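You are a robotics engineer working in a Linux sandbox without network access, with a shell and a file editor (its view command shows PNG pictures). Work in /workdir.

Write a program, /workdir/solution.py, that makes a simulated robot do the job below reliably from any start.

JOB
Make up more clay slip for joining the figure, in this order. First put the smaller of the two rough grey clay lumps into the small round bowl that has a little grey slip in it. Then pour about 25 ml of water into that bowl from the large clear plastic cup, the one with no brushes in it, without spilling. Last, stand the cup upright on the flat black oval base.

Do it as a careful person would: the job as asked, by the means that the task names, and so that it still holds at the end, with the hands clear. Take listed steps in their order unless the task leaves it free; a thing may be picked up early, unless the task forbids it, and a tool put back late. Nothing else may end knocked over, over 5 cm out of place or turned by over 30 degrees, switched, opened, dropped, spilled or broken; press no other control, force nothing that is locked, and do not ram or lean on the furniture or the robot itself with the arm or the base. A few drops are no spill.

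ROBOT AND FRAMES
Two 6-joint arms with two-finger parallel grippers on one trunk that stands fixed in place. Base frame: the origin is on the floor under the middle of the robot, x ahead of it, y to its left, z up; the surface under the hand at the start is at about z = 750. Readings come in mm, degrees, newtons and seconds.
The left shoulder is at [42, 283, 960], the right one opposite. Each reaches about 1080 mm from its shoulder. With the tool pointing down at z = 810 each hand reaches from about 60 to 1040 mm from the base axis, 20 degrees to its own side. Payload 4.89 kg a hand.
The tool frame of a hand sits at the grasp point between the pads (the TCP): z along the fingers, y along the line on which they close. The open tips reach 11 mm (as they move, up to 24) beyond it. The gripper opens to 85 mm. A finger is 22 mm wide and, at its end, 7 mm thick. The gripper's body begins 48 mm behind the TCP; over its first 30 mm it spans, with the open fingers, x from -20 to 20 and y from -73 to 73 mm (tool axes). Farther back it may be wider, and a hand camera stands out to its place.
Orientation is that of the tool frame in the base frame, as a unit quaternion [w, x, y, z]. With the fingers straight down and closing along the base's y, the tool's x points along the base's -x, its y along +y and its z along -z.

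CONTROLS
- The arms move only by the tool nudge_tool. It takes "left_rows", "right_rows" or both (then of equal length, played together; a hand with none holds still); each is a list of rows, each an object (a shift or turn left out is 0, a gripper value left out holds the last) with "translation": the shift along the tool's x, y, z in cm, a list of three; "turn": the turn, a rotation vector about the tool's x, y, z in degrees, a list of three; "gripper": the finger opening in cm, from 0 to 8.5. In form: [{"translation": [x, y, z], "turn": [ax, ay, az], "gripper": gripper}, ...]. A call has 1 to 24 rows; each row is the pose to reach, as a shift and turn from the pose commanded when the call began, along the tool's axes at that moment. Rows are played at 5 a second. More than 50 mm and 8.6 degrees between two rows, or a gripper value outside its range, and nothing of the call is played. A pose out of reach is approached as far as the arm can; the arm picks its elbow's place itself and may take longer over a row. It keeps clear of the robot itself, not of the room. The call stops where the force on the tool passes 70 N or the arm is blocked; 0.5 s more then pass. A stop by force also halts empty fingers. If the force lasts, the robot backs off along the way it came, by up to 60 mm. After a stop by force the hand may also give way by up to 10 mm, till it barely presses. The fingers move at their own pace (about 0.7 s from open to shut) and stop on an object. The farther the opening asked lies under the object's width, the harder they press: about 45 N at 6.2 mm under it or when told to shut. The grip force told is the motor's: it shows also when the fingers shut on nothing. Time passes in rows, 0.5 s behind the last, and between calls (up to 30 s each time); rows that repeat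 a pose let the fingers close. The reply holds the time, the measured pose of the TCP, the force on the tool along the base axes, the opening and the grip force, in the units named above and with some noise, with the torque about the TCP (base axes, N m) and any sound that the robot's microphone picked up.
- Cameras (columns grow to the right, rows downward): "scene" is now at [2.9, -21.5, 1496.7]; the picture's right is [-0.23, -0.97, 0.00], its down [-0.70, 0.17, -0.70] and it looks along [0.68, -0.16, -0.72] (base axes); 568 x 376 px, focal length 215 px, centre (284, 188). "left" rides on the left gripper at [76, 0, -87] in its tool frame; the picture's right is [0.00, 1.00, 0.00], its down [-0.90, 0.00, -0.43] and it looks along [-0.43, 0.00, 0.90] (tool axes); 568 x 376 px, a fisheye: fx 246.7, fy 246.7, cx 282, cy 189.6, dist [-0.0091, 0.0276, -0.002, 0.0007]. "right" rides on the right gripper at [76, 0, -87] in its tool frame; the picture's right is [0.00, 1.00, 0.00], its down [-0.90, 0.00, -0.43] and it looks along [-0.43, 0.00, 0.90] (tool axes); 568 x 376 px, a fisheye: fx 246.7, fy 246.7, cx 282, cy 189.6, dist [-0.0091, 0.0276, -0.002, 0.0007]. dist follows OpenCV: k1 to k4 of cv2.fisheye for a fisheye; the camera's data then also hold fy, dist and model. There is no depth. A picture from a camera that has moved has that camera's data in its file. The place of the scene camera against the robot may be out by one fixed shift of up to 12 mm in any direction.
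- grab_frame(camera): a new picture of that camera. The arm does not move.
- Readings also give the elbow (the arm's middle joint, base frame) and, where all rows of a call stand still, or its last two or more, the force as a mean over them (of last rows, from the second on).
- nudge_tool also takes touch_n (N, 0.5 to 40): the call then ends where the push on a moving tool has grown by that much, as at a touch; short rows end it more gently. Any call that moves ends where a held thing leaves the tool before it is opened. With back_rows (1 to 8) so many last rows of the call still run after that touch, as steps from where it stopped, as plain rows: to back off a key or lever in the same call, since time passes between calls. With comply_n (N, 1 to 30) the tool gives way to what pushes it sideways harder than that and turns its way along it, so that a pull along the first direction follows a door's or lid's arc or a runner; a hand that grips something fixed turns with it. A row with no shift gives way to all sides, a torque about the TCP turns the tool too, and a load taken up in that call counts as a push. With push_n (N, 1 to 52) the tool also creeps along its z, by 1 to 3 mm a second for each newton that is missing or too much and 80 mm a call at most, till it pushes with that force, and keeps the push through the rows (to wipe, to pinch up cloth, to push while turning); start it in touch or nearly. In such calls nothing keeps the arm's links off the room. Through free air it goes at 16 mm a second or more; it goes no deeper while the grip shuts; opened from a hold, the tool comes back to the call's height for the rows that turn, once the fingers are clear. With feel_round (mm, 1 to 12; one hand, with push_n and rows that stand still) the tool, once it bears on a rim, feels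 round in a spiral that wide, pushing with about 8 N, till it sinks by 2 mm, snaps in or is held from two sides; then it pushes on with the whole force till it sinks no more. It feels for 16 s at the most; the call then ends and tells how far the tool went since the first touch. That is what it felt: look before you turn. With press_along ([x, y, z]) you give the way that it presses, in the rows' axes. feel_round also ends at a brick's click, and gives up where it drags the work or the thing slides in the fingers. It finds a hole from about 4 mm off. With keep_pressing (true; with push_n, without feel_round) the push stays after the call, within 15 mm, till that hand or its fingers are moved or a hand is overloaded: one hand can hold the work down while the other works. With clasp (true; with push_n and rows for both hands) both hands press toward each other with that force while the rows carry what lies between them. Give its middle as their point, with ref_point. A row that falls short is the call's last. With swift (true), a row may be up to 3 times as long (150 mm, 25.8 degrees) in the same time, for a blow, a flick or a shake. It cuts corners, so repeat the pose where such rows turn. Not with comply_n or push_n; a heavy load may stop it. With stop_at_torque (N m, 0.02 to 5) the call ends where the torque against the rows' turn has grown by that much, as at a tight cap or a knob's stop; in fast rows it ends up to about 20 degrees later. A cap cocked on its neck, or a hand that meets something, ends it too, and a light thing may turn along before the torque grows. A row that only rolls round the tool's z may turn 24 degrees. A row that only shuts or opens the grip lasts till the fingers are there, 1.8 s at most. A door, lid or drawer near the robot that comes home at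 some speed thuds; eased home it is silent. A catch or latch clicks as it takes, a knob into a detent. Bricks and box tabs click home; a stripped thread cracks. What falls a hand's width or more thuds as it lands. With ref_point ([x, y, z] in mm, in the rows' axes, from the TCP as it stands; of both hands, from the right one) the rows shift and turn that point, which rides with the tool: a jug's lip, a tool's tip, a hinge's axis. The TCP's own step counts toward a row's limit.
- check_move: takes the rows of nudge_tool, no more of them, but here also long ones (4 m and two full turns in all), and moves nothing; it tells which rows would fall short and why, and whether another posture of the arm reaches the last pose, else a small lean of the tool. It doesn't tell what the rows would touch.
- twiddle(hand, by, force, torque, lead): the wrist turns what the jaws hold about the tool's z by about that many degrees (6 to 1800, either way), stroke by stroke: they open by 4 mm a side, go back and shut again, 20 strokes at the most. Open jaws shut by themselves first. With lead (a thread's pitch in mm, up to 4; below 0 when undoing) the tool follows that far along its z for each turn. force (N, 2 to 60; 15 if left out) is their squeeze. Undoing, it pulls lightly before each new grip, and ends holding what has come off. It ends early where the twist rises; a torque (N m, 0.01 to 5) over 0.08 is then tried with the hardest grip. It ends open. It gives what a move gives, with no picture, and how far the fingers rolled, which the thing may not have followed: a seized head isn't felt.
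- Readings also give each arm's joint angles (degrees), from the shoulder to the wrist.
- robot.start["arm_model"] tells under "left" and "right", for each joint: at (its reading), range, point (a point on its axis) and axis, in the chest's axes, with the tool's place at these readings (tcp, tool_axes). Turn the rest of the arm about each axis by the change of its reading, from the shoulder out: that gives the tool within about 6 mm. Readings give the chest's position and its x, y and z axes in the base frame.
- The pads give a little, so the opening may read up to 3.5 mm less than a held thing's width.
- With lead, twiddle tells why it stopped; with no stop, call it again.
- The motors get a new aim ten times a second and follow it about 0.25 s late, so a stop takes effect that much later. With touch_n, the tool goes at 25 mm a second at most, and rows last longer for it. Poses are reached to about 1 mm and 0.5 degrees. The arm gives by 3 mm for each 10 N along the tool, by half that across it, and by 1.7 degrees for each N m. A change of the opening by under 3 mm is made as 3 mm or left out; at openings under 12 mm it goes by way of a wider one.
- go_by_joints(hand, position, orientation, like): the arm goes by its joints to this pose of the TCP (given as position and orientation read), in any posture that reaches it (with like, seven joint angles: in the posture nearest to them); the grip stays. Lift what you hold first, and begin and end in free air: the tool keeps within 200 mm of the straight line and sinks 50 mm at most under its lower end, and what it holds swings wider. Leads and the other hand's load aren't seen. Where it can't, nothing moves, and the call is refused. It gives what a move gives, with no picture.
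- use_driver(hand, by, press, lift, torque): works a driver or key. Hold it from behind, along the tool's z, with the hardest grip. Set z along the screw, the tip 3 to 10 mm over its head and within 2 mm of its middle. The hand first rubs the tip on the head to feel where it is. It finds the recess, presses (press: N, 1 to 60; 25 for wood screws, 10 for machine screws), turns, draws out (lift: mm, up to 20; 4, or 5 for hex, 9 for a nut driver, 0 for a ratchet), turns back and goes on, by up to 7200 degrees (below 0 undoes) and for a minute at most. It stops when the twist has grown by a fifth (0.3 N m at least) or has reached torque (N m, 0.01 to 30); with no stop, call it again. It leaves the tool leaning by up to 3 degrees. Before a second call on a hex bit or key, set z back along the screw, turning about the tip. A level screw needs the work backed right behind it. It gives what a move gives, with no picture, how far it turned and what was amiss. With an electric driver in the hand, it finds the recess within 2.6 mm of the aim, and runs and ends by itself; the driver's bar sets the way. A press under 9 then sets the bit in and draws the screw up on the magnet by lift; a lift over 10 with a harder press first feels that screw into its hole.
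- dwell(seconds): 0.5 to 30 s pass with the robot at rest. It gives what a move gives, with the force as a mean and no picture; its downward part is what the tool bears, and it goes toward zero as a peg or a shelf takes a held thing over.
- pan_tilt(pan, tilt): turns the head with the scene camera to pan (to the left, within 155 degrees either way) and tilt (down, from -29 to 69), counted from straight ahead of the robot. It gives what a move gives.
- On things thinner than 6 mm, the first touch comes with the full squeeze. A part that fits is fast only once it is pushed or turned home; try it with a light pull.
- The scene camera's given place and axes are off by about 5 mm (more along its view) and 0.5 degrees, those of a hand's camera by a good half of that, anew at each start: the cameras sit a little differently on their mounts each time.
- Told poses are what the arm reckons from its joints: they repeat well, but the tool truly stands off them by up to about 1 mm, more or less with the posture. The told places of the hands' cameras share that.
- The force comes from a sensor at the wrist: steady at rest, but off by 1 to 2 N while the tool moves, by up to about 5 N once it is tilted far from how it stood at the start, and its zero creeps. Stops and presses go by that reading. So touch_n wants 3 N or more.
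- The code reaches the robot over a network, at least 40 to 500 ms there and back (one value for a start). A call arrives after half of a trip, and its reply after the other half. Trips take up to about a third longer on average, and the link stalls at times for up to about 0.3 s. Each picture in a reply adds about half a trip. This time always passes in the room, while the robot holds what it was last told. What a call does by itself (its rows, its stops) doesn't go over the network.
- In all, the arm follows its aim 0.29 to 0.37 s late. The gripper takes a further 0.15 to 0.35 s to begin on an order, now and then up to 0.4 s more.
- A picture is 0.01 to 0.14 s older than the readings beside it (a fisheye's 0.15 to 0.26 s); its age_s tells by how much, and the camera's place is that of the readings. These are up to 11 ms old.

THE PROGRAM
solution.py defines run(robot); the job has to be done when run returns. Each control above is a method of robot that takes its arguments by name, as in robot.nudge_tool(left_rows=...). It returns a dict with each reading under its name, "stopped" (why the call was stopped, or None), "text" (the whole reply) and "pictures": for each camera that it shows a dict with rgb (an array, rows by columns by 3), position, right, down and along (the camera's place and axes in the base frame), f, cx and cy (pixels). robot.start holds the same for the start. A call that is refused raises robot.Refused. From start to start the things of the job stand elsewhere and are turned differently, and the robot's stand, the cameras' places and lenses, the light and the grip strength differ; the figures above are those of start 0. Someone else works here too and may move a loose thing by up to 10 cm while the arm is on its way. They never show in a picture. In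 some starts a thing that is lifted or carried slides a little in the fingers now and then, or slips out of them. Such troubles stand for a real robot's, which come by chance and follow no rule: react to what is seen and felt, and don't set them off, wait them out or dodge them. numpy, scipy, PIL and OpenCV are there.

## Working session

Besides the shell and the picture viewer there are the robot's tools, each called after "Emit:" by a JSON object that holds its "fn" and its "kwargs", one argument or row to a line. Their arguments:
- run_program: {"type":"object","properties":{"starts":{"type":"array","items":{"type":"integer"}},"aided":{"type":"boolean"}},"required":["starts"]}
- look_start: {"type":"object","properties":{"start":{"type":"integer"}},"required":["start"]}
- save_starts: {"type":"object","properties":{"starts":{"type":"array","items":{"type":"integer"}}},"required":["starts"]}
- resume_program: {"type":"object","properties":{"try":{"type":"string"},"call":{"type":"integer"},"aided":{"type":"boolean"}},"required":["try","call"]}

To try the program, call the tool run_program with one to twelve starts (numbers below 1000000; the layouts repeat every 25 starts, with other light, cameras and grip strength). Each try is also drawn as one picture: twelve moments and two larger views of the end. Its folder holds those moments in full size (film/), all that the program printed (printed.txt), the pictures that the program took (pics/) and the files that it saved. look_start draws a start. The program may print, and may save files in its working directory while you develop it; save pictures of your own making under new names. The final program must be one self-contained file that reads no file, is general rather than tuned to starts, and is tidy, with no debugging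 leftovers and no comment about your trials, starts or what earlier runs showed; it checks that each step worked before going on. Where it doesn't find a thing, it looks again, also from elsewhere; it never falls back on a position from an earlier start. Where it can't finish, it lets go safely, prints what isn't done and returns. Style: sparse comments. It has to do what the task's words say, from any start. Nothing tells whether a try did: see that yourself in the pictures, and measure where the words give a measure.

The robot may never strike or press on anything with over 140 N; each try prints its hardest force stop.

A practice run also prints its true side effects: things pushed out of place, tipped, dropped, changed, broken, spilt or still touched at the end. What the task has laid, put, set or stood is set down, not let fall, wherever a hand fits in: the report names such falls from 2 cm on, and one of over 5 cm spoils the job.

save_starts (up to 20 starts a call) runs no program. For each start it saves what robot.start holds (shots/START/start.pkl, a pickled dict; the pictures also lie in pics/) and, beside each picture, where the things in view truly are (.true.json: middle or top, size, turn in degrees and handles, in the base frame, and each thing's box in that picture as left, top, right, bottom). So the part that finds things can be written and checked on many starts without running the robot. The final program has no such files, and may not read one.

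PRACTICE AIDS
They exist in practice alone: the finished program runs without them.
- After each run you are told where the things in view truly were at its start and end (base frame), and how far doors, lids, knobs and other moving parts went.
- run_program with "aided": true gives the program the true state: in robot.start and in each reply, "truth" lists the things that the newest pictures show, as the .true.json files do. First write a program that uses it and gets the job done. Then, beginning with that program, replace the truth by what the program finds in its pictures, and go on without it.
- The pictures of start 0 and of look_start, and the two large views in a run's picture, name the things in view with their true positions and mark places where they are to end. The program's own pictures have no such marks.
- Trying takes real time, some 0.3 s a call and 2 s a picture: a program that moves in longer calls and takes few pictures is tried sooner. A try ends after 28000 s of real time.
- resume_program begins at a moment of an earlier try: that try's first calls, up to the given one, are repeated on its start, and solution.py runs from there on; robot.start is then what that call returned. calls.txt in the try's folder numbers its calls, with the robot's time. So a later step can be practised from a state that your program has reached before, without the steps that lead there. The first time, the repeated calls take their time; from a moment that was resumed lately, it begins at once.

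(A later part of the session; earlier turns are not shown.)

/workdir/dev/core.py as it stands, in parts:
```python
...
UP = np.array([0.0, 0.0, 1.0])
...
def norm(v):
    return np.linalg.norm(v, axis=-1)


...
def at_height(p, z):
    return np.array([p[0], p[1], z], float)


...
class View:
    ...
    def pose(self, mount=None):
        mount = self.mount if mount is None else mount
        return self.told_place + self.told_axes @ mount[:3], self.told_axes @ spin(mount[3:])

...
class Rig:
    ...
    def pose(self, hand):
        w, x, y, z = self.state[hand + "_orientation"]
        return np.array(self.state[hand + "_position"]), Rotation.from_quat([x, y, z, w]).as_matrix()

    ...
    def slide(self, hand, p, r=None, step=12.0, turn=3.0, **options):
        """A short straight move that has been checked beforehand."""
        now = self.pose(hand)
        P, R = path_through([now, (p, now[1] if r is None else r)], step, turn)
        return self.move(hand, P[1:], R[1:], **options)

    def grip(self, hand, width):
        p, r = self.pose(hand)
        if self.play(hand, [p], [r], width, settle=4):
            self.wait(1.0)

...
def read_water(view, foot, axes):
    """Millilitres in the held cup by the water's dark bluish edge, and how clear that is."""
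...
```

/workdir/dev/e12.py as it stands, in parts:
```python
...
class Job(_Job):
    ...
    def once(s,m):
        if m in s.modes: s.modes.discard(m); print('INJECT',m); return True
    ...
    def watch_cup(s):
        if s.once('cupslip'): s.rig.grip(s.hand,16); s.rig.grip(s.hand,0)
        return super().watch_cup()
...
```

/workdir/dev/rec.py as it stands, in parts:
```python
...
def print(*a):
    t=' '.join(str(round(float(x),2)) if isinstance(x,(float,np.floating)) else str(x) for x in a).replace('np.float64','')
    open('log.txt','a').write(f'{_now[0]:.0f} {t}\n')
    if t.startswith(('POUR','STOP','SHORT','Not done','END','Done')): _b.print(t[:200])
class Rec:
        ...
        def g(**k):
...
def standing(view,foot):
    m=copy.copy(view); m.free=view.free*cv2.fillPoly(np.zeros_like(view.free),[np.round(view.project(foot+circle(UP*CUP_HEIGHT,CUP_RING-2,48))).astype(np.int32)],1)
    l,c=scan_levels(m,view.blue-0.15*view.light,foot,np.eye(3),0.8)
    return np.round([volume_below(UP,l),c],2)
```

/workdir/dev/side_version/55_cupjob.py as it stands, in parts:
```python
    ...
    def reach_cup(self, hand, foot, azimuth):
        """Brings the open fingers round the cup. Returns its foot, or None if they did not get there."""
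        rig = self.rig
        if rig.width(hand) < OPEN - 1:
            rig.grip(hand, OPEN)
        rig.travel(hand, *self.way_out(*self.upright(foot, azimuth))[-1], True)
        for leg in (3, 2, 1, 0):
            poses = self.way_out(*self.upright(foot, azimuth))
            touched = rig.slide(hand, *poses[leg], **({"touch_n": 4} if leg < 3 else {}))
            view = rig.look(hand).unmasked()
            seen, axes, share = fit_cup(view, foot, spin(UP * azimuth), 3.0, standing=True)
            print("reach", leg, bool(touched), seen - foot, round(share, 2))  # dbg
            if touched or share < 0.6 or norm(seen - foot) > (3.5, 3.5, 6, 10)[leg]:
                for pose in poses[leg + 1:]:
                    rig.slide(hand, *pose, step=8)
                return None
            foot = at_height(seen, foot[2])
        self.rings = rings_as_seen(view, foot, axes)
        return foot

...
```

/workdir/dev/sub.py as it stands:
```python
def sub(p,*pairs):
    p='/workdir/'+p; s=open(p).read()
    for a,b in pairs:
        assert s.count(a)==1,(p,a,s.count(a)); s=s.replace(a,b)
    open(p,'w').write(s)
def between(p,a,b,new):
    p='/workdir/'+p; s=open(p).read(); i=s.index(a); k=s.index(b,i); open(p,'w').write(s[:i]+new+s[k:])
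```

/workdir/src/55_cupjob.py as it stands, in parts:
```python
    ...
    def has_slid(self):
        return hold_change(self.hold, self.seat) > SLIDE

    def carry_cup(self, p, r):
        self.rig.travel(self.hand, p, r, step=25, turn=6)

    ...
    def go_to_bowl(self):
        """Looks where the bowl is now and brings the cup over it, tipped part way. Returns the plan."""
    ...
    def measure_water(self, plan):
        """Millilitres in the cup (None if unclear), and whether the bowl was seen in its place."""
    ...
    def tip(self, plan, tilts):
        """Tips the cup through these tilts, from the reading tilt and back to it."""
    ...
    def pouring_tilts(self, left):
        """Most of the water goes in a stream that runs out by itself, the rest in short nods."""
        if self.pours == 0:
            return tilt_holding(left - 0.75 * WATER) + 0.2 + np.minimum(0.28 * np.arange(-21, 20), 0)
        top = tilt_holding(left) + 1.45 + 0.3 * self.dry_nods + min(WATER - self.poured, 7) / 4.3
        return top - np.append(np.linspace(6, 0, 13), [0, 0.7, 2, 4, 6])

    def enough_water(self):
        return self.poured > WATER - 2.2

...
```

```bash
cd /workdir; cat src/45_cup.py src/50_job.py
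```

```text
# ---------------------------------------------------------------- the cup and its water

def cup_radius(h):
    return 30.0 + 0.137 * h


def cavity_radius(h):
    return cup_radius(h) - 1.8


def cavity():
    """Points (mm, from the middle of the foot) that fill the cup, and the millilitres that each stands for."""
    h, share, angle = np.meshgrid(np.linspace(3.6, CUP_HEIGHT - 0.6, 80), np.sqrt(np.arange(0.5, 24) / 24),
                                  np.arange(48) * 7.5, indexing="ij")
    angle = angle + 2.9 * np.arange(24)[:, None]
    points = heading(angle) * (share * cavity_radius(h))[..., None] + UP * h[..., None]
    volumes = np.pi * cavity_radius(h) ** 2 * (h[1, 0, 0] - h[0, 0, 0]) / 24 / 48 / 1000 * GAUGE
    return points.reshape(-1, 3), volumes.ravel()


CAVITY, CELL_VOLUMES = cavity()


def volume_below(up, level):
    """Millilitres under a surface, given its normal in the cup's axes and its height over the foot."""
    return CELL_VOLUMES @ np.clip((level - CAVITY @ up) / 1.3 + 0.5, 0, 1)


def capacity(tilt):
    a = np.radians(tilt)
    return volume_below(np.array([-np.sin(a), 0, np.cos(a)]),
                        CUP_HEIGHT * np.cos(a) - cavity_radius(CUP_HEIGHT) * np.sin(a))


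def tilt_holding(volume):
    tilts = np.arange(96, 10, -1.0)
    return np.interp(volume, [capacity(t) for t in tilts], tilts)


def cup_balls():
    wall = [(*p, 7) for h in (6, 38, 72, 104) for p in circle(UP * h, cup_radius(h) - 5.5, 10)]
    return np.array(wall + [(0, 0, 33, 33), (0, 0, 70, 38)])


CUP_RINGS = np.array([circle(UP * CUP_HEIGHT, CUP_RING, 120), circle(UP * 86.8, 41.9, 120)])


def moved(foot, axes, frame, x):
    """The cup's pose after a shift x[:3] along the frame's axes and a turn x[3:5] about two of them."""
    pivot, turn = frame[0], spin(frame[1] @ [x[3], x[4], 0])
    return pivot + frame[1] @ x[:3] + turn @ (foot - pivot), turn @ axes


def ring_trace(view, foot, axes, frame, rings):
    def curves(x):
        place, turned = moved(foot, axes, frame, x)
        return place + rings @ turned.T

    return view, view.light, curves


def fit_cup(view, foot, axes, frame, spread, rings=CUP_RINGS):
    """The cup's pose from its two rings in a close picture, and the share of them found."""
    width = np.clip(220 / norm(view.place - foot - 75 * axes[:, 2]), 1, 2)
    x, share = fit_lines([ring_trace(view, foot, axes, frame, rings)], np.zeros(5), spread, width)
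    return *moved(foot, axes, frame, x), share


def rings_as_seen(view, foot, axes):
    """Where the rings appear to lie, in the axes of a held cup whose pose is known."""
    seeming = fit_cup(view, foot, axes, view.hand_pose(), [1.5, 1.5, 1.5, 1, 1])
    if seeming[2] < 0.6 or hold_change(seeming, (foot, axes)) > 8:
        return CUP_RINGS
    return (seeming[0] + CUP_RINGS @ seeming[1].T - foot) @ axes


def hold_change(a, b):
    """How far the foot or the mouth lies apart in these two poses of the cup."""
    return max(norm(a[0] - b[0] + h * (a[1] - b[1])[:, 2]) for h in (0, CUP_HEIGHT))


def water_line(foot, axes, levels):
    """For each level over the foot, the points where the water meets the wall."""
    up, ring = axes[2], circle(0, 1.0, 120)
    slope = cavity_radius(1) - cavity_radius(0)
    h = (levels[:, None] - cavity_radius(0) * ring @ up) / (up[2] + slope * ring @ up)
    return foot + (ring * cavity_radius(h)[..., None] + UP * h[..., None]) @ axes.T, h


def scan_levels(view, image, foot, axes, sigma):
    """The level whose water line shows best in the image, and how clearly."""
    levels = np.arange(-25, 95, 0.2)
    points, h = water_line(foot, axes, levels)
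    uv = view.project(points)
    seen = (sample(view.free, uv) > 0.99) & (h > 3) & (h.max(1, keepdims=True) < CUP_HEIGHT - 4)
    aside = (2 + 1.3 * sigma) * unit(np.roll(uv, -1, 1) - np.roll(uv, 1, 1))[..., ::-1] * [1, -1]
    image = blur(image, sigma)
    line = sample(image, uv) - np.maximum(sample(image, uv + aside), sample(image, uv - aside))
    score = (np.tanh(line / 0.03).clip(-0.2) * seen).sum(1) / (seen.sum(1) + 12)
    best = ndimage.gaussian_filter1d(score, 1.5).argmax()
    return levels[best], score[best]


def read_water(view, foot, axes):
    """Millilitres in the held cup by the water's dark bluish edge, and how clear that is."""
    frame, image = view.hand_pose(), view.blue - 0.15 * view.light
    foot, axes, _ = fit_cup(view, foot, axes, frame, [1.5, 1.5, 2, 1, 1.5])
    mouth = copy.copy(view)
    outline = view.project(foot + circle(UP * CUP_HEIGHT, CUP_RING - 2, 48) @ axes.T)
    mouth.free = view.free * cv2.fillPoly(np.zeros_like(view.free), [np.round(outline).astype(np.int32)], 1)
    edge = mouth, image, lambda x: water_line(*moved(foot, axes, frame, x), x[5:])[0]
    level = scan_levels(mouth, image, foot, axes, 1.5)[0]
    x, _ = fit_lines([ring_trace(view, foot, axes, frame, CUP_RINGS), edge, edge],
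                     [0, 0, 0, 0, 0, level], [0.7] * 5 + [1.5], 1.5)
    foot, axes = moved(foot, axes, frame, x)
    level, clear = scan_levels(mouth, image, foot, axes, 0.8)
    return volume_below(axes[2], (level + x[5]) / 2), clear * (abs(level - x[5]) < 1.5)
# ---------------------------------------------------------------- the job

WATER = 25.0
PINCH_HEIGHT, PINCH_OPEN = 86.0, 26.0
PINCH_AXES = (spin([7.8, 0, 0]) @ downward(0)).T
PINCH = PINCH_AXES @ [0, cup_radius(PINCH_HEIGHT) - 2.4, -PINCH_HEIGHT], PINCH_AXES
WAY_OUT = (0, 30, 62, 110)
SLIDE = 14.0
READING_TILT = 42.0


class Scout:
    """Looks round with the hand cameras and keeps track of where things are."""

    def __init__(self, rig):
        self.rig, self.room = rig, rig.room
        self.views = [rig.view(camera, picture) for camera, picture in rig.robot.start["pictures"].items()]
        self.pairs = []

    def snap(self, hand):
        view = self.rig.look(hand)
        self.pairs += [match_features(old, view) for old in self.views
                       if old.mount is view.mount and 50 < norm(old.place - view.place) < 270]
        self.views.append(view)
        return view

    def hover(self, spot, z, azimuth, hands=HANDS):
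        """Brings a hand's camera over this spot, or as near as it gets. Returns the hand."""
        rig, r = self.rig, downward(azimuth)
        hands = sorted(hands, key=lambda h: norm(rig.arms[h].base - spot))
        for back, hand in itertools.product((0, 50, 100, 160, 230), hands):
            p = at_height(spot + back * unit(rig.arms[hand].base - spot), z) - r @ CAMERA
            if rig.margins(hand, p[None], r[None])[0] > 25:
                rig.travel(hand, p, r)
                return hand
        return None

    def take_in(self, views):
        """Brings the cameras' mounts, the walls and the map up to date. Returns the new clouds."""
        for hand in HANDS:
            mount = self.rig.mounts[hand]
            calibrate(mount, [pair for pair in self.pairs if pair[0].mount is mount])
        self.room.walls = find_walls(np.vstack([triangulate(pair) for pair in self.pairs]))
        clouds = clouds_from(views)
        self.room.add(self.plate, clouds)
        return clouds

    def survey(self):
        rig = self.rig
        for hand in HANDS:
            p, r = rig.pose(hand)
            rig.travel(hand, at_height(p + [-80, 0, 0], max(p[2], TABLE + 300)), r)
            self.snap(hand)
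        self.plate = find_turntable(self.views)
        for pan in (0, -45, 45, -80, 80):
            if self.plate is None:
                rig.state = rig.robot.pan_tilt(pan=pan, tilt=42)
                self.views.append(rig.look("scene"))
                self.plate = find_turntable(self.views[-1:])
        if self.plate is None:
            raise Halt("the turntable with the clay was not found")
        self.outward, first = unit(at_height(self.plate, 0)), len(self.views)
        stations = [(10, -40), (30, -170), (110, -290), (160, -150), (170, -10), (300, -70), (290, -210)]
        for side in (1, -1):
            across = side * np.cross(UP, self.outward)
            hands = [min(HANDS, key=lambda h: norm(rig.arms[h].base - self.plate - 160 * across))]
            for i, (aside, ahead) in enumerate(stations):
                hand = self.hover(self.plate + aside * across + ahead * self.outward, TABLE + 380,
                                  bearing(self.outward) + (35 if i % 2 else -35), hands)
                if hand:
                    self.snap(hand)
        self.clouds = self.take_in(self.views[first:])
        self.plate = next(p for p in (find_turntable(self.views), self.plate) if p is not None)
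        self.bare = find_bare_wood(self.views[first:], self.clouds, self.plate)

    def look_round(self, spot, hands=HANDS):
        """Four pictures from above this spot."""
        hands = [min(hands, key=lambda h: norm(self.rig.arms[h].base - spot))]
        azimuth = bearing(spot - self.rig.arms[hands[0]].base)
        ahead, aside = heading(azimuth), heading(azimuth + 90)
        views = [self.snap(hands[0]) for a, b in ((-105, -55), (-105, 55), (-10, 55), (-10, -55))
                 if self.hover(spot + a * ahead + b * aside, TABLE + 350, azimuth - 0.3 * b, hands)]
        self.clouds = self.take_in(views)
        return views

    def seek(self, name, finder, near=None):
        """Finds a thing in the pictures so far or near where it was, else from other places."""
        middle = self.plate - 120 * self.outward
        found = finder(self.views, middle, 560) if near is None else finder(self.look_round(near), near, 160)
        for turn in range(0, 360, 60):
            if found is None:
                spot = middle + 280 * heading(turn) if near is None else near + 110 * heading(turn)
                found = finder(self.look_round(spot), spot, 220)
        if found is None:
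            raise Halt(f"the {name} was not found")
        return found


class Job:
    def __init__(self, robot):
        self.rig = Rig(robot)
        self.room, self.scout = self.rig.room, Scout(self.rig)
        self.hand = None
        self.full, self.poured = None, 0.0
        self.pours, self.dry_nods = 0, 0

    def get_bearings(self):
        scout = self.scout
        scout.survey()
        self.big_lump, self.lump = self.find_both_lumps()
        self.bowl = scout.seek("slip bowl", find_bowl)
        self.cup = scout.seek("clear cup", find_cup)
        self.base = scout.seek("oval base", find_base)
        self.room.mark(self.bowl, BOWL_RING + 12, TABLE)

    # ------------------------------------------------------------ the lump

    def on_plate(self, points):
        return norm((points - self.scout.plate)[..., :2]) < PLATE_RADIUS + 5

    def find_both_lumps(self):
        """The big lump and the small one."""
        scout = self.scout
        for _ in range(3):
            lumps = find_lumps(scout.clouds, scout.plate, 170, lambda p: np.where(self.on_plate(p), PLATE_TOP, np.inf))
            if len(lumps) == 2 and lumps[1].area < 0.8 * lumps[0].area:
                self.room.mark(lumps[1].middle, 40, PLATE_TOP)
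                return lumps
            scout.look_round(scout.plate)
        raise Halt("the two clay lumps were not found")

    def find_lump_again(self, near):
        """The small lump is the knob of its size on the turntable, or where the table was bare."""
        before = copy.copy(self.room)

        def ground(points):
            bare = (before.ground(points) < TABLE + 14) & (norm((points - self.bowl)[..., :2]) > BOWL_RING + 8)
            return np.where(self.on_plate(points), PLATE_TOP, np.where(bare, TABLE - 6, np.inf))

        for shift in (0, 0, -90, 90):
            self.scout.look_round(near + shift * self.scout.outward)
            lumps = [lump for lump in find_lumps(self.scout.clouds, near, 190, ground)
                     if 0.5 < lump.area / self.lump.area < 1.4 and norm(lump.middle - self.big_lump.middle) > 35]
            print("again", lumps)  # dbg
            if lumps:
                lump = min(lumps, key=lambda lump: abs(lump.area - self.lump.area))
                self.room.mark(lump.middle, 48, before.heights)
                return lump
        raise Halt("the small lump was not found again")

    def best_top_down(self, hand, p, azimuths, width, cost):
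        """The axes among these that leave most room at p and above it, with their rating."""
        R = np.array([downward(a) for a in azimuths])
        margins = np.min([self.rig.margins(hand, np.array([p + UP * dz]), r[None], hand_balls(width))
                          for dz in (0, 30, 70) for r in R], 1).reshape(3, -1).min(0)
        rating = np.minimum(margins, 12) - cost
        return rating.max(), R[rating.argmax()]

    def take_lump(self, lump):
        """Picks the lump up. Returns the hand, or None if it has not got it."""
        rig = self.rig
        p = at_height(lump.middle, max(lump.top + 3, (PLATE_TOP if self.on_plate(lump.middle) else TABLE) + 28))
        skews = np.array([0, -12, 12, -25, 25, -40, 40] * 2)
        options = []
        for hand in HANDS:
            natural = bearing(p - rig.arms[hand].base)
            azimuths = lump.narrow + np.repeat([90, -90], 7) + skews
            cost = 0.1 * np.abs(skews) + 1 - np.cos(np.radians(azimuths - natural))
            take, r = self.best_top_down(hand, p, azimuths, 68, cost)
            put = self.release_pose(hand, r)[0]
            options.append((min(take, put) - norm(self.bowl - rig.arms[hand].base) / 500, hand, r))
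        rating, hand, r = max(options, key=lambda option: option[0])
        print("lump", lump, [(round(o[0], 1), o[1], bearing(-o[2][:, 0])) for o in options])  # dbg
        if rating < -12:
            raise Halt("no room to take the lump and put it into the bowl")
        rig.travel(hand, p + UP * 70, r)
        rig.grip(hand, 70)
        shift = shift_since(self.scout.views, rig.look(hand), at_height(p, lump.top - 12), 36)
        if shift is None or norm(shift) > 6:
            return None
        rig.slide(hand, p + UP * 30, r)
        if not rig.slide(hand, p, r, touch_n=5):
            for width in (55, 50, 45, 40, 35, 30):
                rig.grip(hand, width)
                print("grip", width, rig.width(hand), rig.squeeze(hand))  # dbg
                if rig.squeeze(hand) > 1.8:
                    rig.load[hand] = np.array([[x, 0, 15, 19] for x in (-12, 12)], float)
                    rig.slide(hand, p + UP * 30, r, step=6)
                    return hand
        self.drop_back(hand)
        return None

    def drop_back(self, hand):
        self.rig.load[hand] = np.zeros((0, 4))
        self.rig.grip(hand, 62)
        self.rig.slide(hand, self.rig.pose(hand)[0] + UP * 70)

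    def release_pose(self, hand, r):
        """Rating, place and axes of the hand with its fingertips a little way inside the bowl."""
        p = at_height(self.bowl, BOWL_TOP + 7)
        turns = np.arange(-180, 180, 15)
        rating, r = self.best_top_down(hand, p, bearing(-r[:, 0]) + turns, 50, np.abs(turns) / 60)
        return rating, p, r

    def carry_lump(self, hand):
        """Carries the lump low to the bowl and lets it go there. False if it was lost on the way."""
        rig = self.rig
        for _ in range(4):
            p0, r0 = rig.pose(hand)
            _, p, r = self.release_pose(hand, r0)
            for z in PLATE_TOP + np.array([60, 80, 110, 170]):
                P, R = path_through([(p0, r0), (at_height(p0, z), r0), (at_height(p, z), r)], 12, 5)
                if rig.margins(hand, P, R)[2:].min() > 6:
                    break
            stopped = rig.move(hand, P[1:], R[1:])
            print("carried", stopped, rig.width(hand), rig.squeeze(hand))  # dbg
            if not rig.holding(hand):
                return False
            if stopped:
                continue
            view = rig.look(hand)
            seen = find_bowl([view], self.bowl, 130)
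            if seen is None:
                rig.slide(hand, at_height(p, z + 90) - 50 * r[:, 0], r)
                view = rig.look(hand)
                seen = find_bowl([view], self.bowl, 150)
            print("bowl", self.bowl, seen)  # dbg
            if seen is None:
                seen = self.scout.seek("slip bowl", find_bowl, self.bowl)
            moved, self.bowl = norm((seen - self.bowl)[:2]), seen
            if moved < 6 and norm((rig.pose(hand)[0] - p)[:2]) < 5:
                break
            self.room.mark(self.bowl, BOWL_RING + 4, TABLE)
        # The bowl narrows downward, so the wider the fingers have to open, the higher they stay.
        slack = rig.width(hand) + rig.squeeze(hand) / 0.6 + 2
        p = at_height(self.bowl, p[2] + np.clip(2 * (slack - 48), 0, 16))
        rig.slide(hand, p + UP * 32, r)
        rig.slide(hand, p, r, touch_n=4)
        if not rig.holding(hand):
            return False
        print("release", rig.pose(hand)[0], rig.width(hand), rig.squeeze(hand), slack)  # dbg
        rig.grip(hand, slack)
        rig.load[hand] = np.zeros((0, 4))
        rig.slide(hand, rig.pose(hand)[0] + UP * 8, step=4)
        rig.grip(hand, slack + 4)
        rig.slide(hand, rig.pose(hand)[0] + UP * 60, step=6)
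        return True

    def lump_in_bowl(self, hand):
        rig = self.rig
        rig.grip(hand, OPEN)
        self.scout.hover(self.bowl - 20 * self.scout.outward, TABLE + 260, bearing(self.scout.outward), [hand])
        view = rig.look(hand)
        seen = find_bowl([view], self.bowl, 130)
        self.bowl = self.scout.seek("slip bowl", find_bowl, self.bowl) if seen is None else seen
        rough = roughness(view, at_height(self.bowl, BOWL_FLOOR + 24), 20)
        print("in bowl", self.bowl, rough)  # dbg
        return rough > 0.025

    def put_lump_in_bowl(self):
        lump = self.lump
        for _ in range(6):
            hand, near = self.take_lump(lump), lump.middle
            if hand:
                if not self.carry_lump(hand):
                    self.drop_back(hand)
                if self.lump_in_bowl(hand):
                    self.room.mark(self.bowl, BOWL_RING + 3, BOWL_TOP)
                    return
                near = (near + self.bowl) / 2
            lump = self.find_lump_again(near)
        raise Halt("the lump could not be brought into the bowl")
```

```bash
cd /workdir; cat src/55_cupjob.py
```

```text
    # ------------------------------------------------------------ holding the cup

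    def set_hold(self, foot, axes):
        """Notes how the cup sits in the hand, given its pose in the tool's axes. Returns its balls."""
        self.hold, balls = (foot, axes), cup_balls()
        return np.c_[foot + balls[:, :3] @ axes.T, balls[:, 3]]

    def held_pose(self, p, r):
        return p + r @ self.hold[0], r @ self.hold[1]

    def upright(self, foot, azimuth):
        """The hand's pose that holds the cup upright with its foot here."""
        r = spin(UP * azimuth) @ self.hold[1].T
        return foot - r @ self.hold[0], r

    def least_margin(self, hand, poses, tool=None):
        return self.rig.margins(hand, *map(np.array, zip(*poses)), tool).min()

    @staticmethod
    def way_out(p, r):
        """The poses by which the fingers leave the cup along its wall."""
        return [(p - back * r[:, 2], r) for back in WAY_OUT]

    def plan_grasp(self, foot, shunned):
        """The hand and azimuth with most room to take the cup, pour from it and stand it."""
        loaded, options = np.vstack([hand_balls(5), self.set_hold(*PINCH)]), []
        for hand in HANDS:
            later = self.plan_stand(hand, self.base, loaded)[0]
            if not self.enough_water():
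                later = min(later, self.plan_pour(hand, loaded)[0])
            natural = bearing(foot - self.rig.arms[hand].base)
            for azimuth in natural + np.arange(-150, 151, 10):
                p, r = self.upright(foot, azimuth)
                poses = self.way_out(p, r) + [(p + up * UP, r) for up in (80, 160)]
                room = min(self.least_margin(hand, poses, hand_balls(PINCH_OPEN)), 30) - abs(azimuth - natural) / 30
                room -= sum(8 * max(0, 1 - norm(heading(azimuth) - heading(a))) for a in shunned)
                options.append((room + min(later - 5, 0) - norm(foot - self.rig.arms[hand].base) / 50, hand, azimuth))
        rating, hand, azimuth = max(options)
        print("grasp", round(rating, 1), hand, round(azimuth), np.round(max(o for o in options if o[1] != hand)[::2]))  # dbg
        if rating < -25:
            raise Halt("no room to take the cup and pour from it")
        return hand, azimuth

    def reach_cup(self, hand, foot, azimuth):
        """Brings the fingers down on both sides of the wall. Returns the cup's foot, or None."""
        rig = self.rig
        rig.travel(hand, *self.way_out(*self.upright(foot, azimuth))[-1])
        rig.grip(hand, PINCH_OPEN)
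        for leg in (3, 2, 0):
            poses = self.way_out(*self.upright(foot, azimuth))
            touched = rig.slide(hand, *poses[leg], **({"touch_n": 4} if leg < 3 else {}))
            view = rig.look(hand).unmasked()
            seen, _, share = fit_cup(view, foot, np.eye(3), (foot, np.eye(3)), [3, 3, 0.3, 0.05, 0.05])
            print("reach", leg, bool(touched), seen - foot, round(share, 2), standing(view, seen))  # dbg
            if touched or share < 0.55 or norm(seen - foot) > (4, 4, 6, 12)[leg]:
                rig.slide(hand, *poses[-1], step=8)
                return None
            foot = at_height(seen, foot[2])
        return foot

    def lift_cup(self, hand, foot):
        """Pinches the wall and lifts the cup. False if there was no wall between the fingers."""
        rig = self.rig
        rig.grip(hand, 0)
        p, r = rig.pose(hand)
        print("pinch", rig.width(hand), rig.squeeze(hand))  # dbg
        if not rig.holding(hand) or rig.width(hand) > 12:
            return False
        rig.load[hand] = self.set_hold(PINCH[0] + r.T @ UP * (foot - p - r @ PINCH[0])[2], PINCH[1])
        self.hand, self.seat = hand, self.hold
        view = rig.look(hand).unmasked()
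        self.rings = rings_as_seen(view, *self.held_pose(*view.hand_pose()))
        rig.slide(hand, p + UP * 20, r, step=4)
        self.watch_cup()
        rig.slide(hand, p + UP * 150, r)
        self.watch_cup()
        return True

    def take_cup(self):
        shunned = []
        for _ in range(6):
            near, self.cup = self.cup, self.scout.seek("clear cup", find_cup, self.cup)
            for spot in (near, self.cup):
                self.room.mark(spot, CUP_RING + 10, TABLE)
            if norm((self.cup - near)[:2]) > 8:
                shunned = []
            foot = at_height(self.cup, BASE_TOP if norm((self.cup - self.base)[:2]) < BASE_RADIUS else TABLE)
            hand, azimuth = self.plan_grasp(foot, shunned)
            foot = self.reach_cup(hand, foot, azimuth)
            if foot is not None:
                if self.lift_cup(hand, foot):
                    return
                self.open_on_cup(hand)
            shunned.append(azimuth)
        raise Halt("the cup could not be taken")

    def open_on_cup(self, hand):
        rig = self.rig
        self.cup = at_height(self.held_pose(*rig.pose(hand))[0], TABLE + CUP_HEIGHT)
        rig.grip(hand, PINCH_OPEN)
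        rig.load[hand], self.hand = np.zeros((0, 4)), None
        rig.slide(hand, *self.way_out(*rig.pose(hand))[-1], step=8)

    def watch_cup(self):
        """Looks how the cup sits in the fingers now. Returns the picture."""
        rig, hand = self.rig, self.hand
        if not rig.holding(hand):
            raise Dropped("the cup slipped out of the fingers")
        view, fits = rig.look(hand), []
        whole, (p, r) = view.unmasked(), view.hand_pose()
        for down, spread in ((0, 2), (0, 5), (10, 5), (20, 5), (5, 9), (17, 9)):
            pose = self.held_pose(p + down * r[:, 2], r)
            for scale in (spread, 1.5):
                *pose, share = fit_cup(whole, *pose, (p, r), scale * np.array([0.4, 0.1, 1, 0.05, 0.7]), self.rings)
            fits.append((share, *pose))
            if share > 0.68:
                break
        share, foot, axes = max(fits, key=lambda fit: fit[0])
        hold = (foot - p) @ r, r.T @ axes
        print("  watch", len(fits), round(share, 2), (hold[0] + 95 * hold[1][:, 2]).round(1), (hold[1][:, 2] * 57.3).round(1)[:2], round(hold_change(hold, self.hold), 1), rig.width(hand), rig.squeeze(hand))  # dbg
        if share > 0.55 and hold_change(hold, self.hold) > 3.5:
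            rig.load[hand] = self.set_hold(*hold)
        return view

    def has_slid(self):
        return hold_change(self.hold, self.seat) > SLIDE

    def carry_cup(self, p, r):
        self.rig.travel(self.hand, p, r, step=25, turn=6)

    def look_past_cup(self, name, finder, near, then):
        """Finds a thing near where it was, with the cup held beside it and the wrist turned for what follows."""
        rig, hand = self.rig, self.hand

        def joints(pose):
            return rig.arms[hand].solve(pose[0][None], pose[1][None])[0]

        for height in (130, 190, 250):
            poses = [self.upright(at_height(near, TABLE + height) + 45 * heading(a) + 140 * heading(a + 90), a)
                     for a in range(0, 360, 20)]
            poses = [pose for pose in poses if self.least_margin(hand, [pose]) > 20]
            poses.sort(key=lambda pose: norm(joints(pose) - joints(then)))
            for pose in list(itertools.islice((pose for pose in poses[::3] if rig.route(hand, *pose)), 2)):
                self.carry_cup(*pose)
                found = finder([self.watch_cup()], near, 130)
                print("past", name, near, found)  # dbg
                if found is not None:
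                    return found
        raise Halt(f"the {name} was not found again")

    # ------------------------------------------------------------ pouring

    def pouring_pose(self, plan, tilt):
        """The cup tipped over its far lip. That is past the bowl's middle, as water runs back along the wall."""
        azimuth, side, lift = plan
        way, (p, r) = heading(azimuth + side), self.upright(np.zeros(3), azimuth)
        tipped = spin(np.cross(UP, way) * tilt)
        ahead = np.interp(tilt, [64, 74], [26, 18])
        above = np.interp(tilt, [25, 45, 58, 70, 80], [115, 62, 24, 14, 10]) + lift
        lip = at_height(self.bowl + way * ahead, BOWL_TOP + above)
        return lip + tipped @ (p - way * CUP_RING - UP * CUP_HEIGHT), tipped @ r

    def plan_pour(self, hand, tool=None):
        natural, options = bearing(self.bowl - self.rig.arms[hand].base), []
        for turn, side in itertools.product(range(-170, 171, 5), (75, 90)):
            for lift in range(28, -1, -4):
                plan = natural + turn, side, lift
                room = self.least_margin(hand, [self.pouring_pose(plan, t) for t in (34, 45, 58, 66, 74)], tool)
                options.append((min(room, 4) + min(room, 12) / 8 - abs(90 - side) / 15 - lift / 4 + 5, plan))
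                if room < 4:
                    break
        return max(options)

    def go_to_bowl(self):
        """Looks where the bowl is now and brings the cup over it, tipped part way. Returns the plan."""
        near, then = self.bowl, self.pouring_pose(self.plan_pour(self.hand)[1], READING_TILT)
        self.bowl = self.look_past_cup("slip bowl", find_bowl, near, then)
        self.room.mark(near, BOWL_RING + 5, TABLE)
        self.room.mark(self.bowl, BOWL_RING + 3, BOWL_TOP)
        rating, plan = self.plan_pour(self.hand)
        print("pour plan", rating, plan)  # dbg
        if rating < -10:
            raise Halt("no room to pour")
        self.beside = self.rig.pose(self.hand)
        self.carry_cup(*self.pouring_pose(plan, READING_TILT))
        return plan

    def measure_water(self, plan):
        """Millilitres in the cup (None if unclear), and whether the bowl was seen in its place."""
        readings, in_place = [], False
        for more in (0, 3, 6, 4.5, 1.5, -2):
            self.rig.slide(self.hand, *self.pouring_pose(plan, READING_TILT + more), settle=6)
            view = self.watch_cup()
            volume, clear = read_water(view.unmasked(), *self.held_pose(*view.hand_pose()))
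            bowl = find_bowl([view], self.bowl, 30)
            print("water", more, round(volume, 1), round(clear, 2), bowl, self.bowl)  # dbg
            if bowl is not None:
                in_place = norm((bowl - self.bowl)[:2]) < 6
            if clear > 0.3:
                readings.append(volume)
            if self.has_slid() or len(readings) >= 3 and np.ptp(readings) < 3.5:
                break
        return mid_mean(readings) if readings else None, in_place

    def tip(self, plan, tilts):
        """Tips the cup through these tilts, from the reading tilt and back to it."""
        def steps(start, end, step):
            return np.linspace(start, end, int(abs(end - start) / step) + 2)[1:]

        def play(part):
            return self.rig.move(self.hand, *zip(*[self.pouring_pose(plan, t) for t in part]))

        if not play(steps(READING_TILT, tilts[0], 1.5)):
            play(tilts[1:])
        print("tilt", max(tilts), tilts[-1], self.cup_tilt())  # dbg
        self.rig.look(self.hand)  # dbg
        play(steps(self.cup_tilt(), READING_TILT, 3))

    def cup_tilt(self):
        return np.degrees(np.arccos(self.held_pose(*self.rig.pose(self.hand))[1][2, 2]))

    def pouring_tilts(self, left):
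        """Most of the water goes in a stream that runs out by itself, the rest in short nods."""
        if self.pours == 0:
            return tilt_holding(left - 0.75 * WATER) + 0.2 + np.minimum(0.28 * np.arange(-21, 20), 0)
        top = tilt_holding(left) + 1.45 + 0.3 * self.dry_nods + min(WATER - self.poured, 7) / 4.3
        return top - np.append(np.linspace(6, 0, 13), [0, 0.7, 2, 4, 6])

    def enough_water(self):
        return self.poured > WATER - 2.2

    def pour_water(self):
        """Pours in stages, and reads the water in the cup between them."""
        plan, tipped, sure = self.go_to_bowl(), False, False
        for _ in range(12):
            (left, in_place), before = self.measure_water(plan), self.poured
            if left is None:
                break
            self.full = self.full if self.pours else left
            self.poured = self.full - left
            self.dry_nods += tipped and self.poured < before + 1
            print("pour full", round(self.full, 1), "poured", round(self.poured, 1))  # dbg
            if self.enough_water() or self.has_slid():
                break
            tipped = in_place or sure
            if tipped:
                self.tip(plan, self.pouring_tilts(left))
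                self.pours, sure = self.pours + 1, False
            else:
                self.carry_cup(*self.beside)
                near, plan = self.bowl, self.go_to_bowl()
                sure = norm((self.bowl - near)[:2]) < 5
        self.carry_cup(*self.beside)

    # ------------------------------------------------------------ standing the cup

    def plan_stand(self, hand, foot, tool=None):
        natural, options = bearing(foot - self.rig.arms[hand].base), []
        for turn in range(-150, 151, 15):
            p, r = self.upright(foot, natural + turn)
            room = min(self.least_margin(hand, self.way_out(p, r), hand_balls(PINCH_OPEN)),
                       self.least_margin(hand, [(p + up * UP, r) for up in (35, 120)], tool), 25)
            options.append((room - 2 * norm((r - self.rig.pose(hand)[1])[:, 0]), natural + turn))
        return max(options)

    def hold_over(self, foot):
        """Brings the cup upright over this spot. Returns the azimuth and a picture."""
        rating, azimuth = self.plan_stand(self.hand, foot)
        print("stand", foot, rating, azimuth)  # dbg
        if rating < -3:
            raise Halt("no room to stand the cup")
        self.carry_cup(*self.upright(foot + 45 * UP, azimuth))
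        return azimuth, self.watch_cup()

    def set_cup_down(self, foot, azimuth):
        rig, hand = self.rig, self.hand
        rig.slide(hand, *self.upright(foot + 14 * UP, azimuth), step=6)
        rig.slide(hand, *self.upright(foot - 10 * UP, azimuth), step=1.5, touch_n=3.5)
        print("down", bool(rig.state["stopped"]), self.held_pose(*rig.pose(hand))[0] - foot, rig.state[hand + "_contact_force"], rig.squeeze(hand))  # dbg
        self.open_on_cup(hand)

    def put_cup_aside(self):
        """Stands the cup on the nearest bare wood where the hand has room."""
        here = self.rig.pose(self.hand)[0]
        spots = sorted((spot for spot in self.scout.bare if norm(spot - self.base) > 190),
                       key=lambda spot: norm(spot - here))
        if not spots:
            raise Halt("no bare spot to put the cup down")
        spot = max(spots[:24:2], key=lambda spot: min(self.plan_stand(self.hand, spot)[0], 15))
        self.set_cup_down(spot, self.hold_over(spot)[0])

    def stand_cup(self):
        """Stands the cup on the base and looks whether it is there."""
        scout = self.scout
        for again in range(4):
            near, self.base = self.base, self.look_past_cup("oval base", find_base, self.base, self.rig.pose(self.hand))
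            azimuth, view = self.hold_over(self.base)
            seen = find_base([view], self.base, 40)
            if seen is not None and norm(seen - self.base) < 6 or again and norm(near - self.base) < 5:
                break
        self.set_cup_down(self.base, azimuth)
        views = scout.look_round(self.cup)
        cup, base = find_cup(views, self.cup, 150), find_base(views, self.cup, 40, least=0.35)
        print("end", self.base, cup, base)  # dbg
        self.cup = scout.seek("clear cup", find_cup, self.cup) if cup is None else cup
        if base is None:
            base = find_base(views, self.base, 160)
        self.base = self.base if base is None else base
        return norm((self.cup - self.base)[:2]) < 12 and self.cup[2] > BASE_TOP + CUP_HEIGHT - 4.5

    def use_cup(self):
        for _ in range(5):
            try:
                self.take_cup()
                if not self.enough_water():
                    save(self, "c")  # dbg
                    self.pour_water()
                    save(self, "d")  # dbg
                if not self.enough_water():
                    self.put_cup_aside()
                elif self.stand_cup():
                    return
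            except Dropped:
                print("STOP dropped")  # dbg
                self.open_on_cup(self.hand)
        raise Halt("the work with the cup failed time and again")

    def let_go(self):
        """Sets down whatever a hand still holds."""
        rig = self.rig
        if self.hand:
            self.put_cup_aside()
        for hand in HANDS:
            if len(rig.load[hand]):
                rig.travel(hand, at_height(self.lump.middle, PLATE_TOP + 70), rig.pose(hand)[1])
                rig.slide(hand, rig.pose(hand)[0] - 50 * UP, step=4, touch_n=3.5)
                self.drop_back(hand)


def run(robot):
    robot = Rec(robot)  # dbg
    job = Job(robot)
    undone = ["the small lump into the bowl", "25 ml of water into the bowl", "the cup onto the base"]
    try:
        job.get_bearings()
        save(job, "a")  # dbg
        job.put_lump_in_bowl()
        save(job, "b")  # dbg
        undone.pop(0)
        job.use_cup()
        print(f"Done: the lump and {job.poured:.0f} ml of water are in the bowl, the cup is on the base.")
    except (Halt, robot.Refused) as trouble:
        if job.enough_water():
            undone.pop(0)
        print(f"Not done: {'; '.join(undone)} ({trouble}).")
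        print(__import__("traceback").format_exc())  # dbg
        try:
            job.let_go()
        except (Halt, robot.Refused) as trouble:
            print(f"Not done: setting down what the hand holds ({trouble}).")
```

```bash
cd /workdir; cat dev/rec.py dev/e12.py dev/build.sh dev/sub.py; cat dev/modes.txt
```

```text
import pickle as _pk, time as _time
np.set_printoptions(precision=2,suppress=True,linewidth=160)
import builtins as _b
_now=[0]
def print(*a):
    t=' '.join(str(round(float(x),2)) if isinstance(x,(float,np.floating)) else str(x) for x in a).replace('np.float64','')
    open('log.txt','a').write(f'{_now[0]:.0f} {t}\n')
    if t.startswith(('POUR','STOP','SHORT','Not done','END','Done')): _b.print(t[:200])
class Rec:
    def __init__(s,r):
        s._r=r; s.start=r.start; s.Refused=r.Refused; s.last=r.start; s.n=0; s.calls=0
        _pk.dump(dict(r.start),open('start.pkl','wb'))
    def __getattr__(s,name):
        f=getattr(s._r,name)
        def g(**k):
            s.calls+=1; o=f(**k)
            if name=='grab_frame':
                s.n+=1
                import sys
                fr=sys._getframe(2); tag=fr.f_code.co_name+'-'+fr.f_back.f_code.co_name
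                _pk.dump(dict(camera=k['camera'],pic=o['pictures'][k['camera']],state={a:b for a,b in s.last.items() if a not in('pictures','arm_model')},truth=o.get('truth')),open(f'v{s.n:03d}_{k["camera"][0]}_{tag}.pkl'.replace('<','').replace('>',''),'wb'))
            elif name!='check_move':
                s.last=o; _now[0]=o['time']
                if o.get('stopped') and 'as much as was asked' not in o['stopped']: print('stop' if 'left the tool' in o['stopped'] else 'STOP',o['time'],o['stopped'])
            return o
        return g

def save(j,name):
    d={k:v for k,v in j.__dict__.items() if k not in('rig','room','scout','lump')}
    sc={k:getattr(j.scout,k) for k in('plate','outward','bare')}
    _pk.dump(dict(job=d,scout=sc,mounts=j.rig.mounts,offsets=j.rig.offsets,load=j.rig.load,room={k:getattr(j.room,k) for k in('walls','heights','corner')},calls=j.rig.robot.calls,arms={h:a.__dict__ for h,a in j.rig.arms.items()},state={a:b for a,b in j.rig.state.items() if a!='pictures'}),open(f'ck_{name}.pkl','wb'))
    print('checkpoint',name,j.rig.robot.calls)
def load(robot,path):
    d=_pk.load(open(path,'rb'))
    j=Job.__new__(Job); j.__dict__.update(full=None,poured=0.0,pours=0,dry_nods=0,hand=None); j.__dict__.update(d['job'])
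    rig=Rig.__new__(Rig); rig.robot=robot; rig.state=d['state']; rig.room=Room(); rig.room.__dict__.update(d['room']); rig.room.field=None
    rig.arms={}
    for h in HANDS: rig.arms[h]=Arm.__new__(Arm); rig.arms[h].__dict__.update(d['arms'][h])
    rig.mounts=d['mounts']; rig.load=d['load']
    f=type('F',(),{})(); f.start=_pk.load(open(path.rsplit('/',1)[0]+'/start.pkl','rb')); rig.offsets=d.get('offsets') or Rig(f).offsets
    sc=Scout.__new__(Scout); sc.rig=rig; sc.room=rig.room; sc.views=[]; sc.pairs=[]; sc.__dict__.update(d['scout'])
    j.rig,j.room,j.scout=rig,rig.room,sc
    if robot is not None:
        rig.wait(0.5); walls=rig.room.walls
        globals()['find_walls']=lambda p:walls; globals()['calibrate']=lambda *a:None
    return j

def standing(view,foot):
    m=copy.copy(view); m.free=view.free*cv2.fillPoly(np.zeros_like(view.free),[np.round(view.project(foot+circle(UP*CUP_HEIGHT,CUP_RING-2,48))).astype(np.int32)],1)
    l,c=scan_levels(m,view.blue-0.15*view.light,foot,np.eye(3),0.8)
    return np.round([volume_below(UP,l),c],2)
import os as _os
_Job=Job
class Job(_Job):
    def __init__(s,robot):
        super().__init__(robot)
        for i,m in enumerate(open('/workdir/dev/modes.txt').read().split()):
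            try: _os.mkdir(f'/workdir/dev/lock/{i}'); s.modes=set(m.split('+')); break
            except FileExistsError: pass
        print('END MODE',s.modes)
    def once(s,m):
        if m in s.modes: s.modes.discard(m); print('INJECT',m); return True
    def drag(s,start,shift,z):
        rig=s.rig; hand=min(HANDS,key=lambda h:norm(rig.arms[h].base-start)); r=downward(bearing(shift)+180 if shift[0]<0 else bearing(shift))
        p=at_height(start,z+24.5); rig.travel(hand,p+UP*120,r); rig.grip(hand,0); rig.slide(hand,p,step=6); rig.slide(hand,p+shift,step=4)
        rig.slide(hand,p+shift*0.95); rig.slide(hand,p+shift*0.95+UP*150); rig.grip(hand,85); rig.travel(hand,at_height(p+[-100,0,0],TABLE+330),r)
    def shove_bowl(s):
        d=unit(np.array([-1,0.25,0])); s.drag(s.bowl+26*d,d*85,BOWL_TOP-8)
    def get_bearings(s):
        super().get_bearings(); rig=s.rig
        for m,off,drop in (('lumpA',[10,-45,0],0),('lumpB',[-100,-30,0],54),('lumpC',[60,-75,0],0)):
            if s.once(m):
                hand=s.take_lump(s.lump); p,r=rig.pose(hand); rig.slide(hand,p+off,downward(bearing(-r[:,0])+25)); rig.slide(hand,p+off-UP*(34+drop),step=4,touch_n=3); s.drop_back(hand)
                rig.travel(hand,at_height(p+[-100,100,0],TABLE+330),r)
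        if s.once('bowlA'): s.shove_bowl()
        if s.once('baseA'): s.drag(s.base-[0,70,0],np.array([0.01,100,0]),TABLE+3)
    def put_lump_in_bowl(s):
        super().put_lump_in_bowl()
        if s.once('bowlB'): s.shove_bowl()
    def carry_lump(s,hand):
        rig=s.rig
        for m,share in (('slipA',0.0),('slipB',0.3),('slipC',0.62)):
            if s.once(m):
                p,r=rig.pose(hand); w=rig.width(hand); rig.slide(hand,at_height(p+share*(s.bowl-p),PLATE_TOP+60)); rig.grip(hand,62); rig.grip(hand,w)
        return super().carry_lump(hand)
    def look_past_cup(s,name,*a):
        f=super().look_past_cup(name,*a)
        if name=='slip bowl' and s.once('bowlC'): f=f+[-45,-20,0]
        if name=='oval base' and s.once('baseC'): f=f+[-20,55,0]
        return f
    def reach_cup(s,hand,foot,azimuth):
        if s.once('cupC'): foot=foot+[-20,-45,0]
        return super().reach_cup(hand,foot,azimuth)
    def watch_cup(s):
        if s.once('cupslip'): s.rig.grip(s.hand,16); s.rig.grip(s.hand,0)
        return super().watch_cup()
    def has_slid(s):
        if s.poured>5 and s.once('slid'): s.fake=True
        return getattr(s,'fake',False) or super().has_slid()
    def put_cup_aside(s):
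        s.fake=False; super().put_cup_aside()
#!/bin/bash
cd /workdir; cat src/*.py > dev/core.py; cat dev/core.py "$@" > solution.py; python3 -m py_compile solution.py
def sub(p,*pairs):
    p='/workdir/'+p; s=open(p).read()
    for a,b in pairs:
        assert s.count(a)==1,(p,a,s.count(a)); s=s.replace(a,b)
    open(p,'w').write(s)
def between(p,a,b,new):
    p='/workdir/'+p; s=open(p).read(); i=s.index(a); k=s.index(b,i); open(p,'w').write(s[:i]+new+s[k:])
lumpA+bowlB+baseC lumpB+cupC+bowlC bowlA+cupslip+baseA slipB+slid slipC+cupC lumpC+slipA
```

```bash
cd /workdir/dev; cat > /tmp/ed1.py <<'EOF'
from sub import *
sub('src/50_job.py',
("        self.full, self.poured = None, 0.0\n        self.pours, self.dry_nods = 0, 0\n",
 "        self.poured, self.pours, self.dry_nods = 0.0, 0, 0\n        self.expected = self.before_pour = None\n"))
sub('src/55_cupjob.py',
("""            foot = at_height(seen, foot[2])
        return foot
""","""            foot = at_height(seen, foot[2])
            if leg == 2 and not self.doubted:
                volume, clear = read_water(view, foot, np.eye(3))
                print("standing", volume, clear)  # dbg
                self.expected = volume if clear > 0.4 else None
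        return foot
"""),
("""round(share, 2), standing(view, seen))""","""round(share, 2))"""))
between('src/55_cupjob.py','    def pour_water(self):','    # ------------------------------------------------------------ standing the cup',
'''    def book_reading(self, left):
        """Adds what has left the cup since it was last tipped. False if the reading cannot be trusted."""
        if left is None:
            return False
        if self.expected is not None and abs(left - self.expected) > 15:
            self.expected, self.doubted = None, True
            return False
        if self.before_pour is not None:
            self.poured += self.before_pour - left
            self.dry_nods += self.before_pour - left < 1
        self.expected = self.before_pour = None
        print("pour left", round(left, 1), "poured", round(self.poured, 1))  # dbg
        return True

    def pour_water(self):
        """Pours in stages, and reads the water in the cup between them."""
        plan, sure = self.go_to_bowl(), False
        for _ in range(12):
            left, in_place = self.measure_water(plan)
            if not self.book_reading(left) or self.enough_water() or self.has_slid():
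                break
            if in_place or sure:
                self.before_pour = left
                self.tip(plan, self.pouring_tilts(left))
                self.pours, sure = self.pours + 1, False
            else:
                self.carry_cup(*self.beside)
                near, plan = self.bowl, self.go_to_bowl()
                sure = norm((self.bowl - near)[:2]) < 5
        self.carry_cup(*self.beside)

''')
sub('src/50_job.py',("        self.expected = self.before_pour = None\n","        self.expected, self.doubted, self.before_pour = None, False, None\n"))
sub('dev/rec.py',("full=None,poured=0.0","expected=None,doubted=False,before_pour=None,poured=0.0"))
EOF
python3 /tmp/ed1.py 2>&1 || PYTHONPATH=/workdir/dev python3 /tmp/ed1.py; cd ..; grep -n "expected\|doubted\|before_pour" src/*.py; cat dev/t35.py; cat dev/t38.py
```

```text
Traceback (most recent call last):
  File "/tmp/ed1.py", line 1, in <module>
    from sub import *
ModuleNotFoundError: No module named 'sub'
src/50_job.py:105:        self.expected, self.doubted, self.before_pour = None, False, None
src/55_cupjob.py:60:            if leg == 2 and not self.doubted:
src/55_cupjob.py:63:                self.expected = volume if clear > 0.4 else None
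src/55_cupjob.py:241:        if self.expected is not None and abs(left - self.expected) > 15:
src/55_cupjob.py:242:            self.expected, self.doubted = None, True
src/55_cupjob.py:244:        if self.before_pour is not None:
src/55_cupjob.py:245:            self.poured += self.before_pour - left
src/55_cupjob.py:246:            self.dry_nods += self.before_pour - left < 1
src/55_cupjob.py:247:        self.expected = self.before_pour = None
src/55_cupjob.py:259:                self.before_pour = left
from off import *
import re
for d in sorted(sum((glob.glob(f'/workdir/runs/{a}*') for a in sys.argv[1:]),[])):
    try: a,c=(pickle.load(open(f'{d}/ck_{x}.pkl','rb'))['job'] for x in 'ac')
    except Exception: print(d,'no ck'); continue
    log=open(d+'/log.txt').read()
    g=lambda p:re.findall(p,log)
    ch=[float(x) for x in g(r'watch.*\] (\S+) \S+ \S+\n')]
    print(d[14:],'cupmv',round(norm(a['cup']-c['cup']),1),'match',g(r'match (.*)'),'grips',g(r'carried \S+ (.*)'),'pinch',g(r'pinch (.*)'),'slide',max(ch),'pour',g(r'full (\S+)')[:1],g(r'poured (\S+)')[1:],'lift',g(r'pour plan.*, (\d+, \d+)'),'down',g(r'down (\w+)'))
from off import *
for run in ('045_start0','045_start3','045_start20','045_start4','045_start1'):
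    j=ck(run+'/ck_a'); clouds,truth=pickle.load(open(f'/tmp/cl_{run}.pkl','rb'))
    j.lump=Lump(2350,0,0,0); j.big_lump=Lump(0,at_height(j.scout.plate+[16,42,0],0),0,0); j.scout.clouds=clouds; j.scout.look_round=lambda *a:0
    print(run,truth); j.find_lump_again(np.array([*truth,0.])+[20,20,0])
run='045_start23'; j=ck(run+'/ck_c'); j.hold=j.seat
for r in recs(run,'*watch*')[:7]:
    v=view(j,r); j.rig.look=lambda h:v; j.rig.holding=lambda h:True; j.watch_cup()
    if 'v03' in r['name']: print(read_water(v.unmasked(),*j.held_pose(*v.hand_pose())))
for d in sorted(glob.glob('/workdir/runs/04[34]*')):
    run=d[14:]; j=ck(run+'/ck_c'); out=[]
    for r in recs(run,'*reach_cup*'):
        v=view(j,r).unmasked(); foot=at_height(j.cup,TABLE); foot=fit_cup(v,foot,np.eye(3),(foot,np.eye(3)),[3,3,.3,.05,.05])[0]
        out.append(np.round(read_water(v,foot,np.eye(3)),2))
    print(run,*out,__import__('re').findall(r'full (\S+)',open(d+'/log.txt').read())[:1])
```

```bash
cd /workdir; cat > /tmp/ed2.py <<'EOF'
from sub import *
sub('dev/e12.py',("        return super().watch_cup()\n","""        if s.once('cupout'): s.rig.grip(s.hand,16); s.rig.slide(s.hand,s.rig.pose(s.hand)[0]+UP*50); s.rig.grip(s.hand,0)
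        return super().watch_cup()
"""))
sub('dev/t35.py',("g(r'full (\\S+)')","g(r'pour (?:full|left) (\\S+)')"))
EOF
PYTHONPATH=dev python3 /tmp/ed2.py; echo "lumpA+bowlB+baseC lumpB+cupC+bowlC slipC+cupslip lumpA+cupout slipC+baseC+slid lumpB+cupslip" > dev/modes.txt; rm -rf dev/lock; mkdir dev/lock; bash dev/build.sh dev/rec.py dev/e12.py; df -h /workdir | tail -1; free -m
```

```text
/dev/vda        252G  4.6G   77G   6% /
               total        used        free      shared  buff/cache   available
Mem:            3984         348        3159          13         705        3636
Swap:              0           0           0
```

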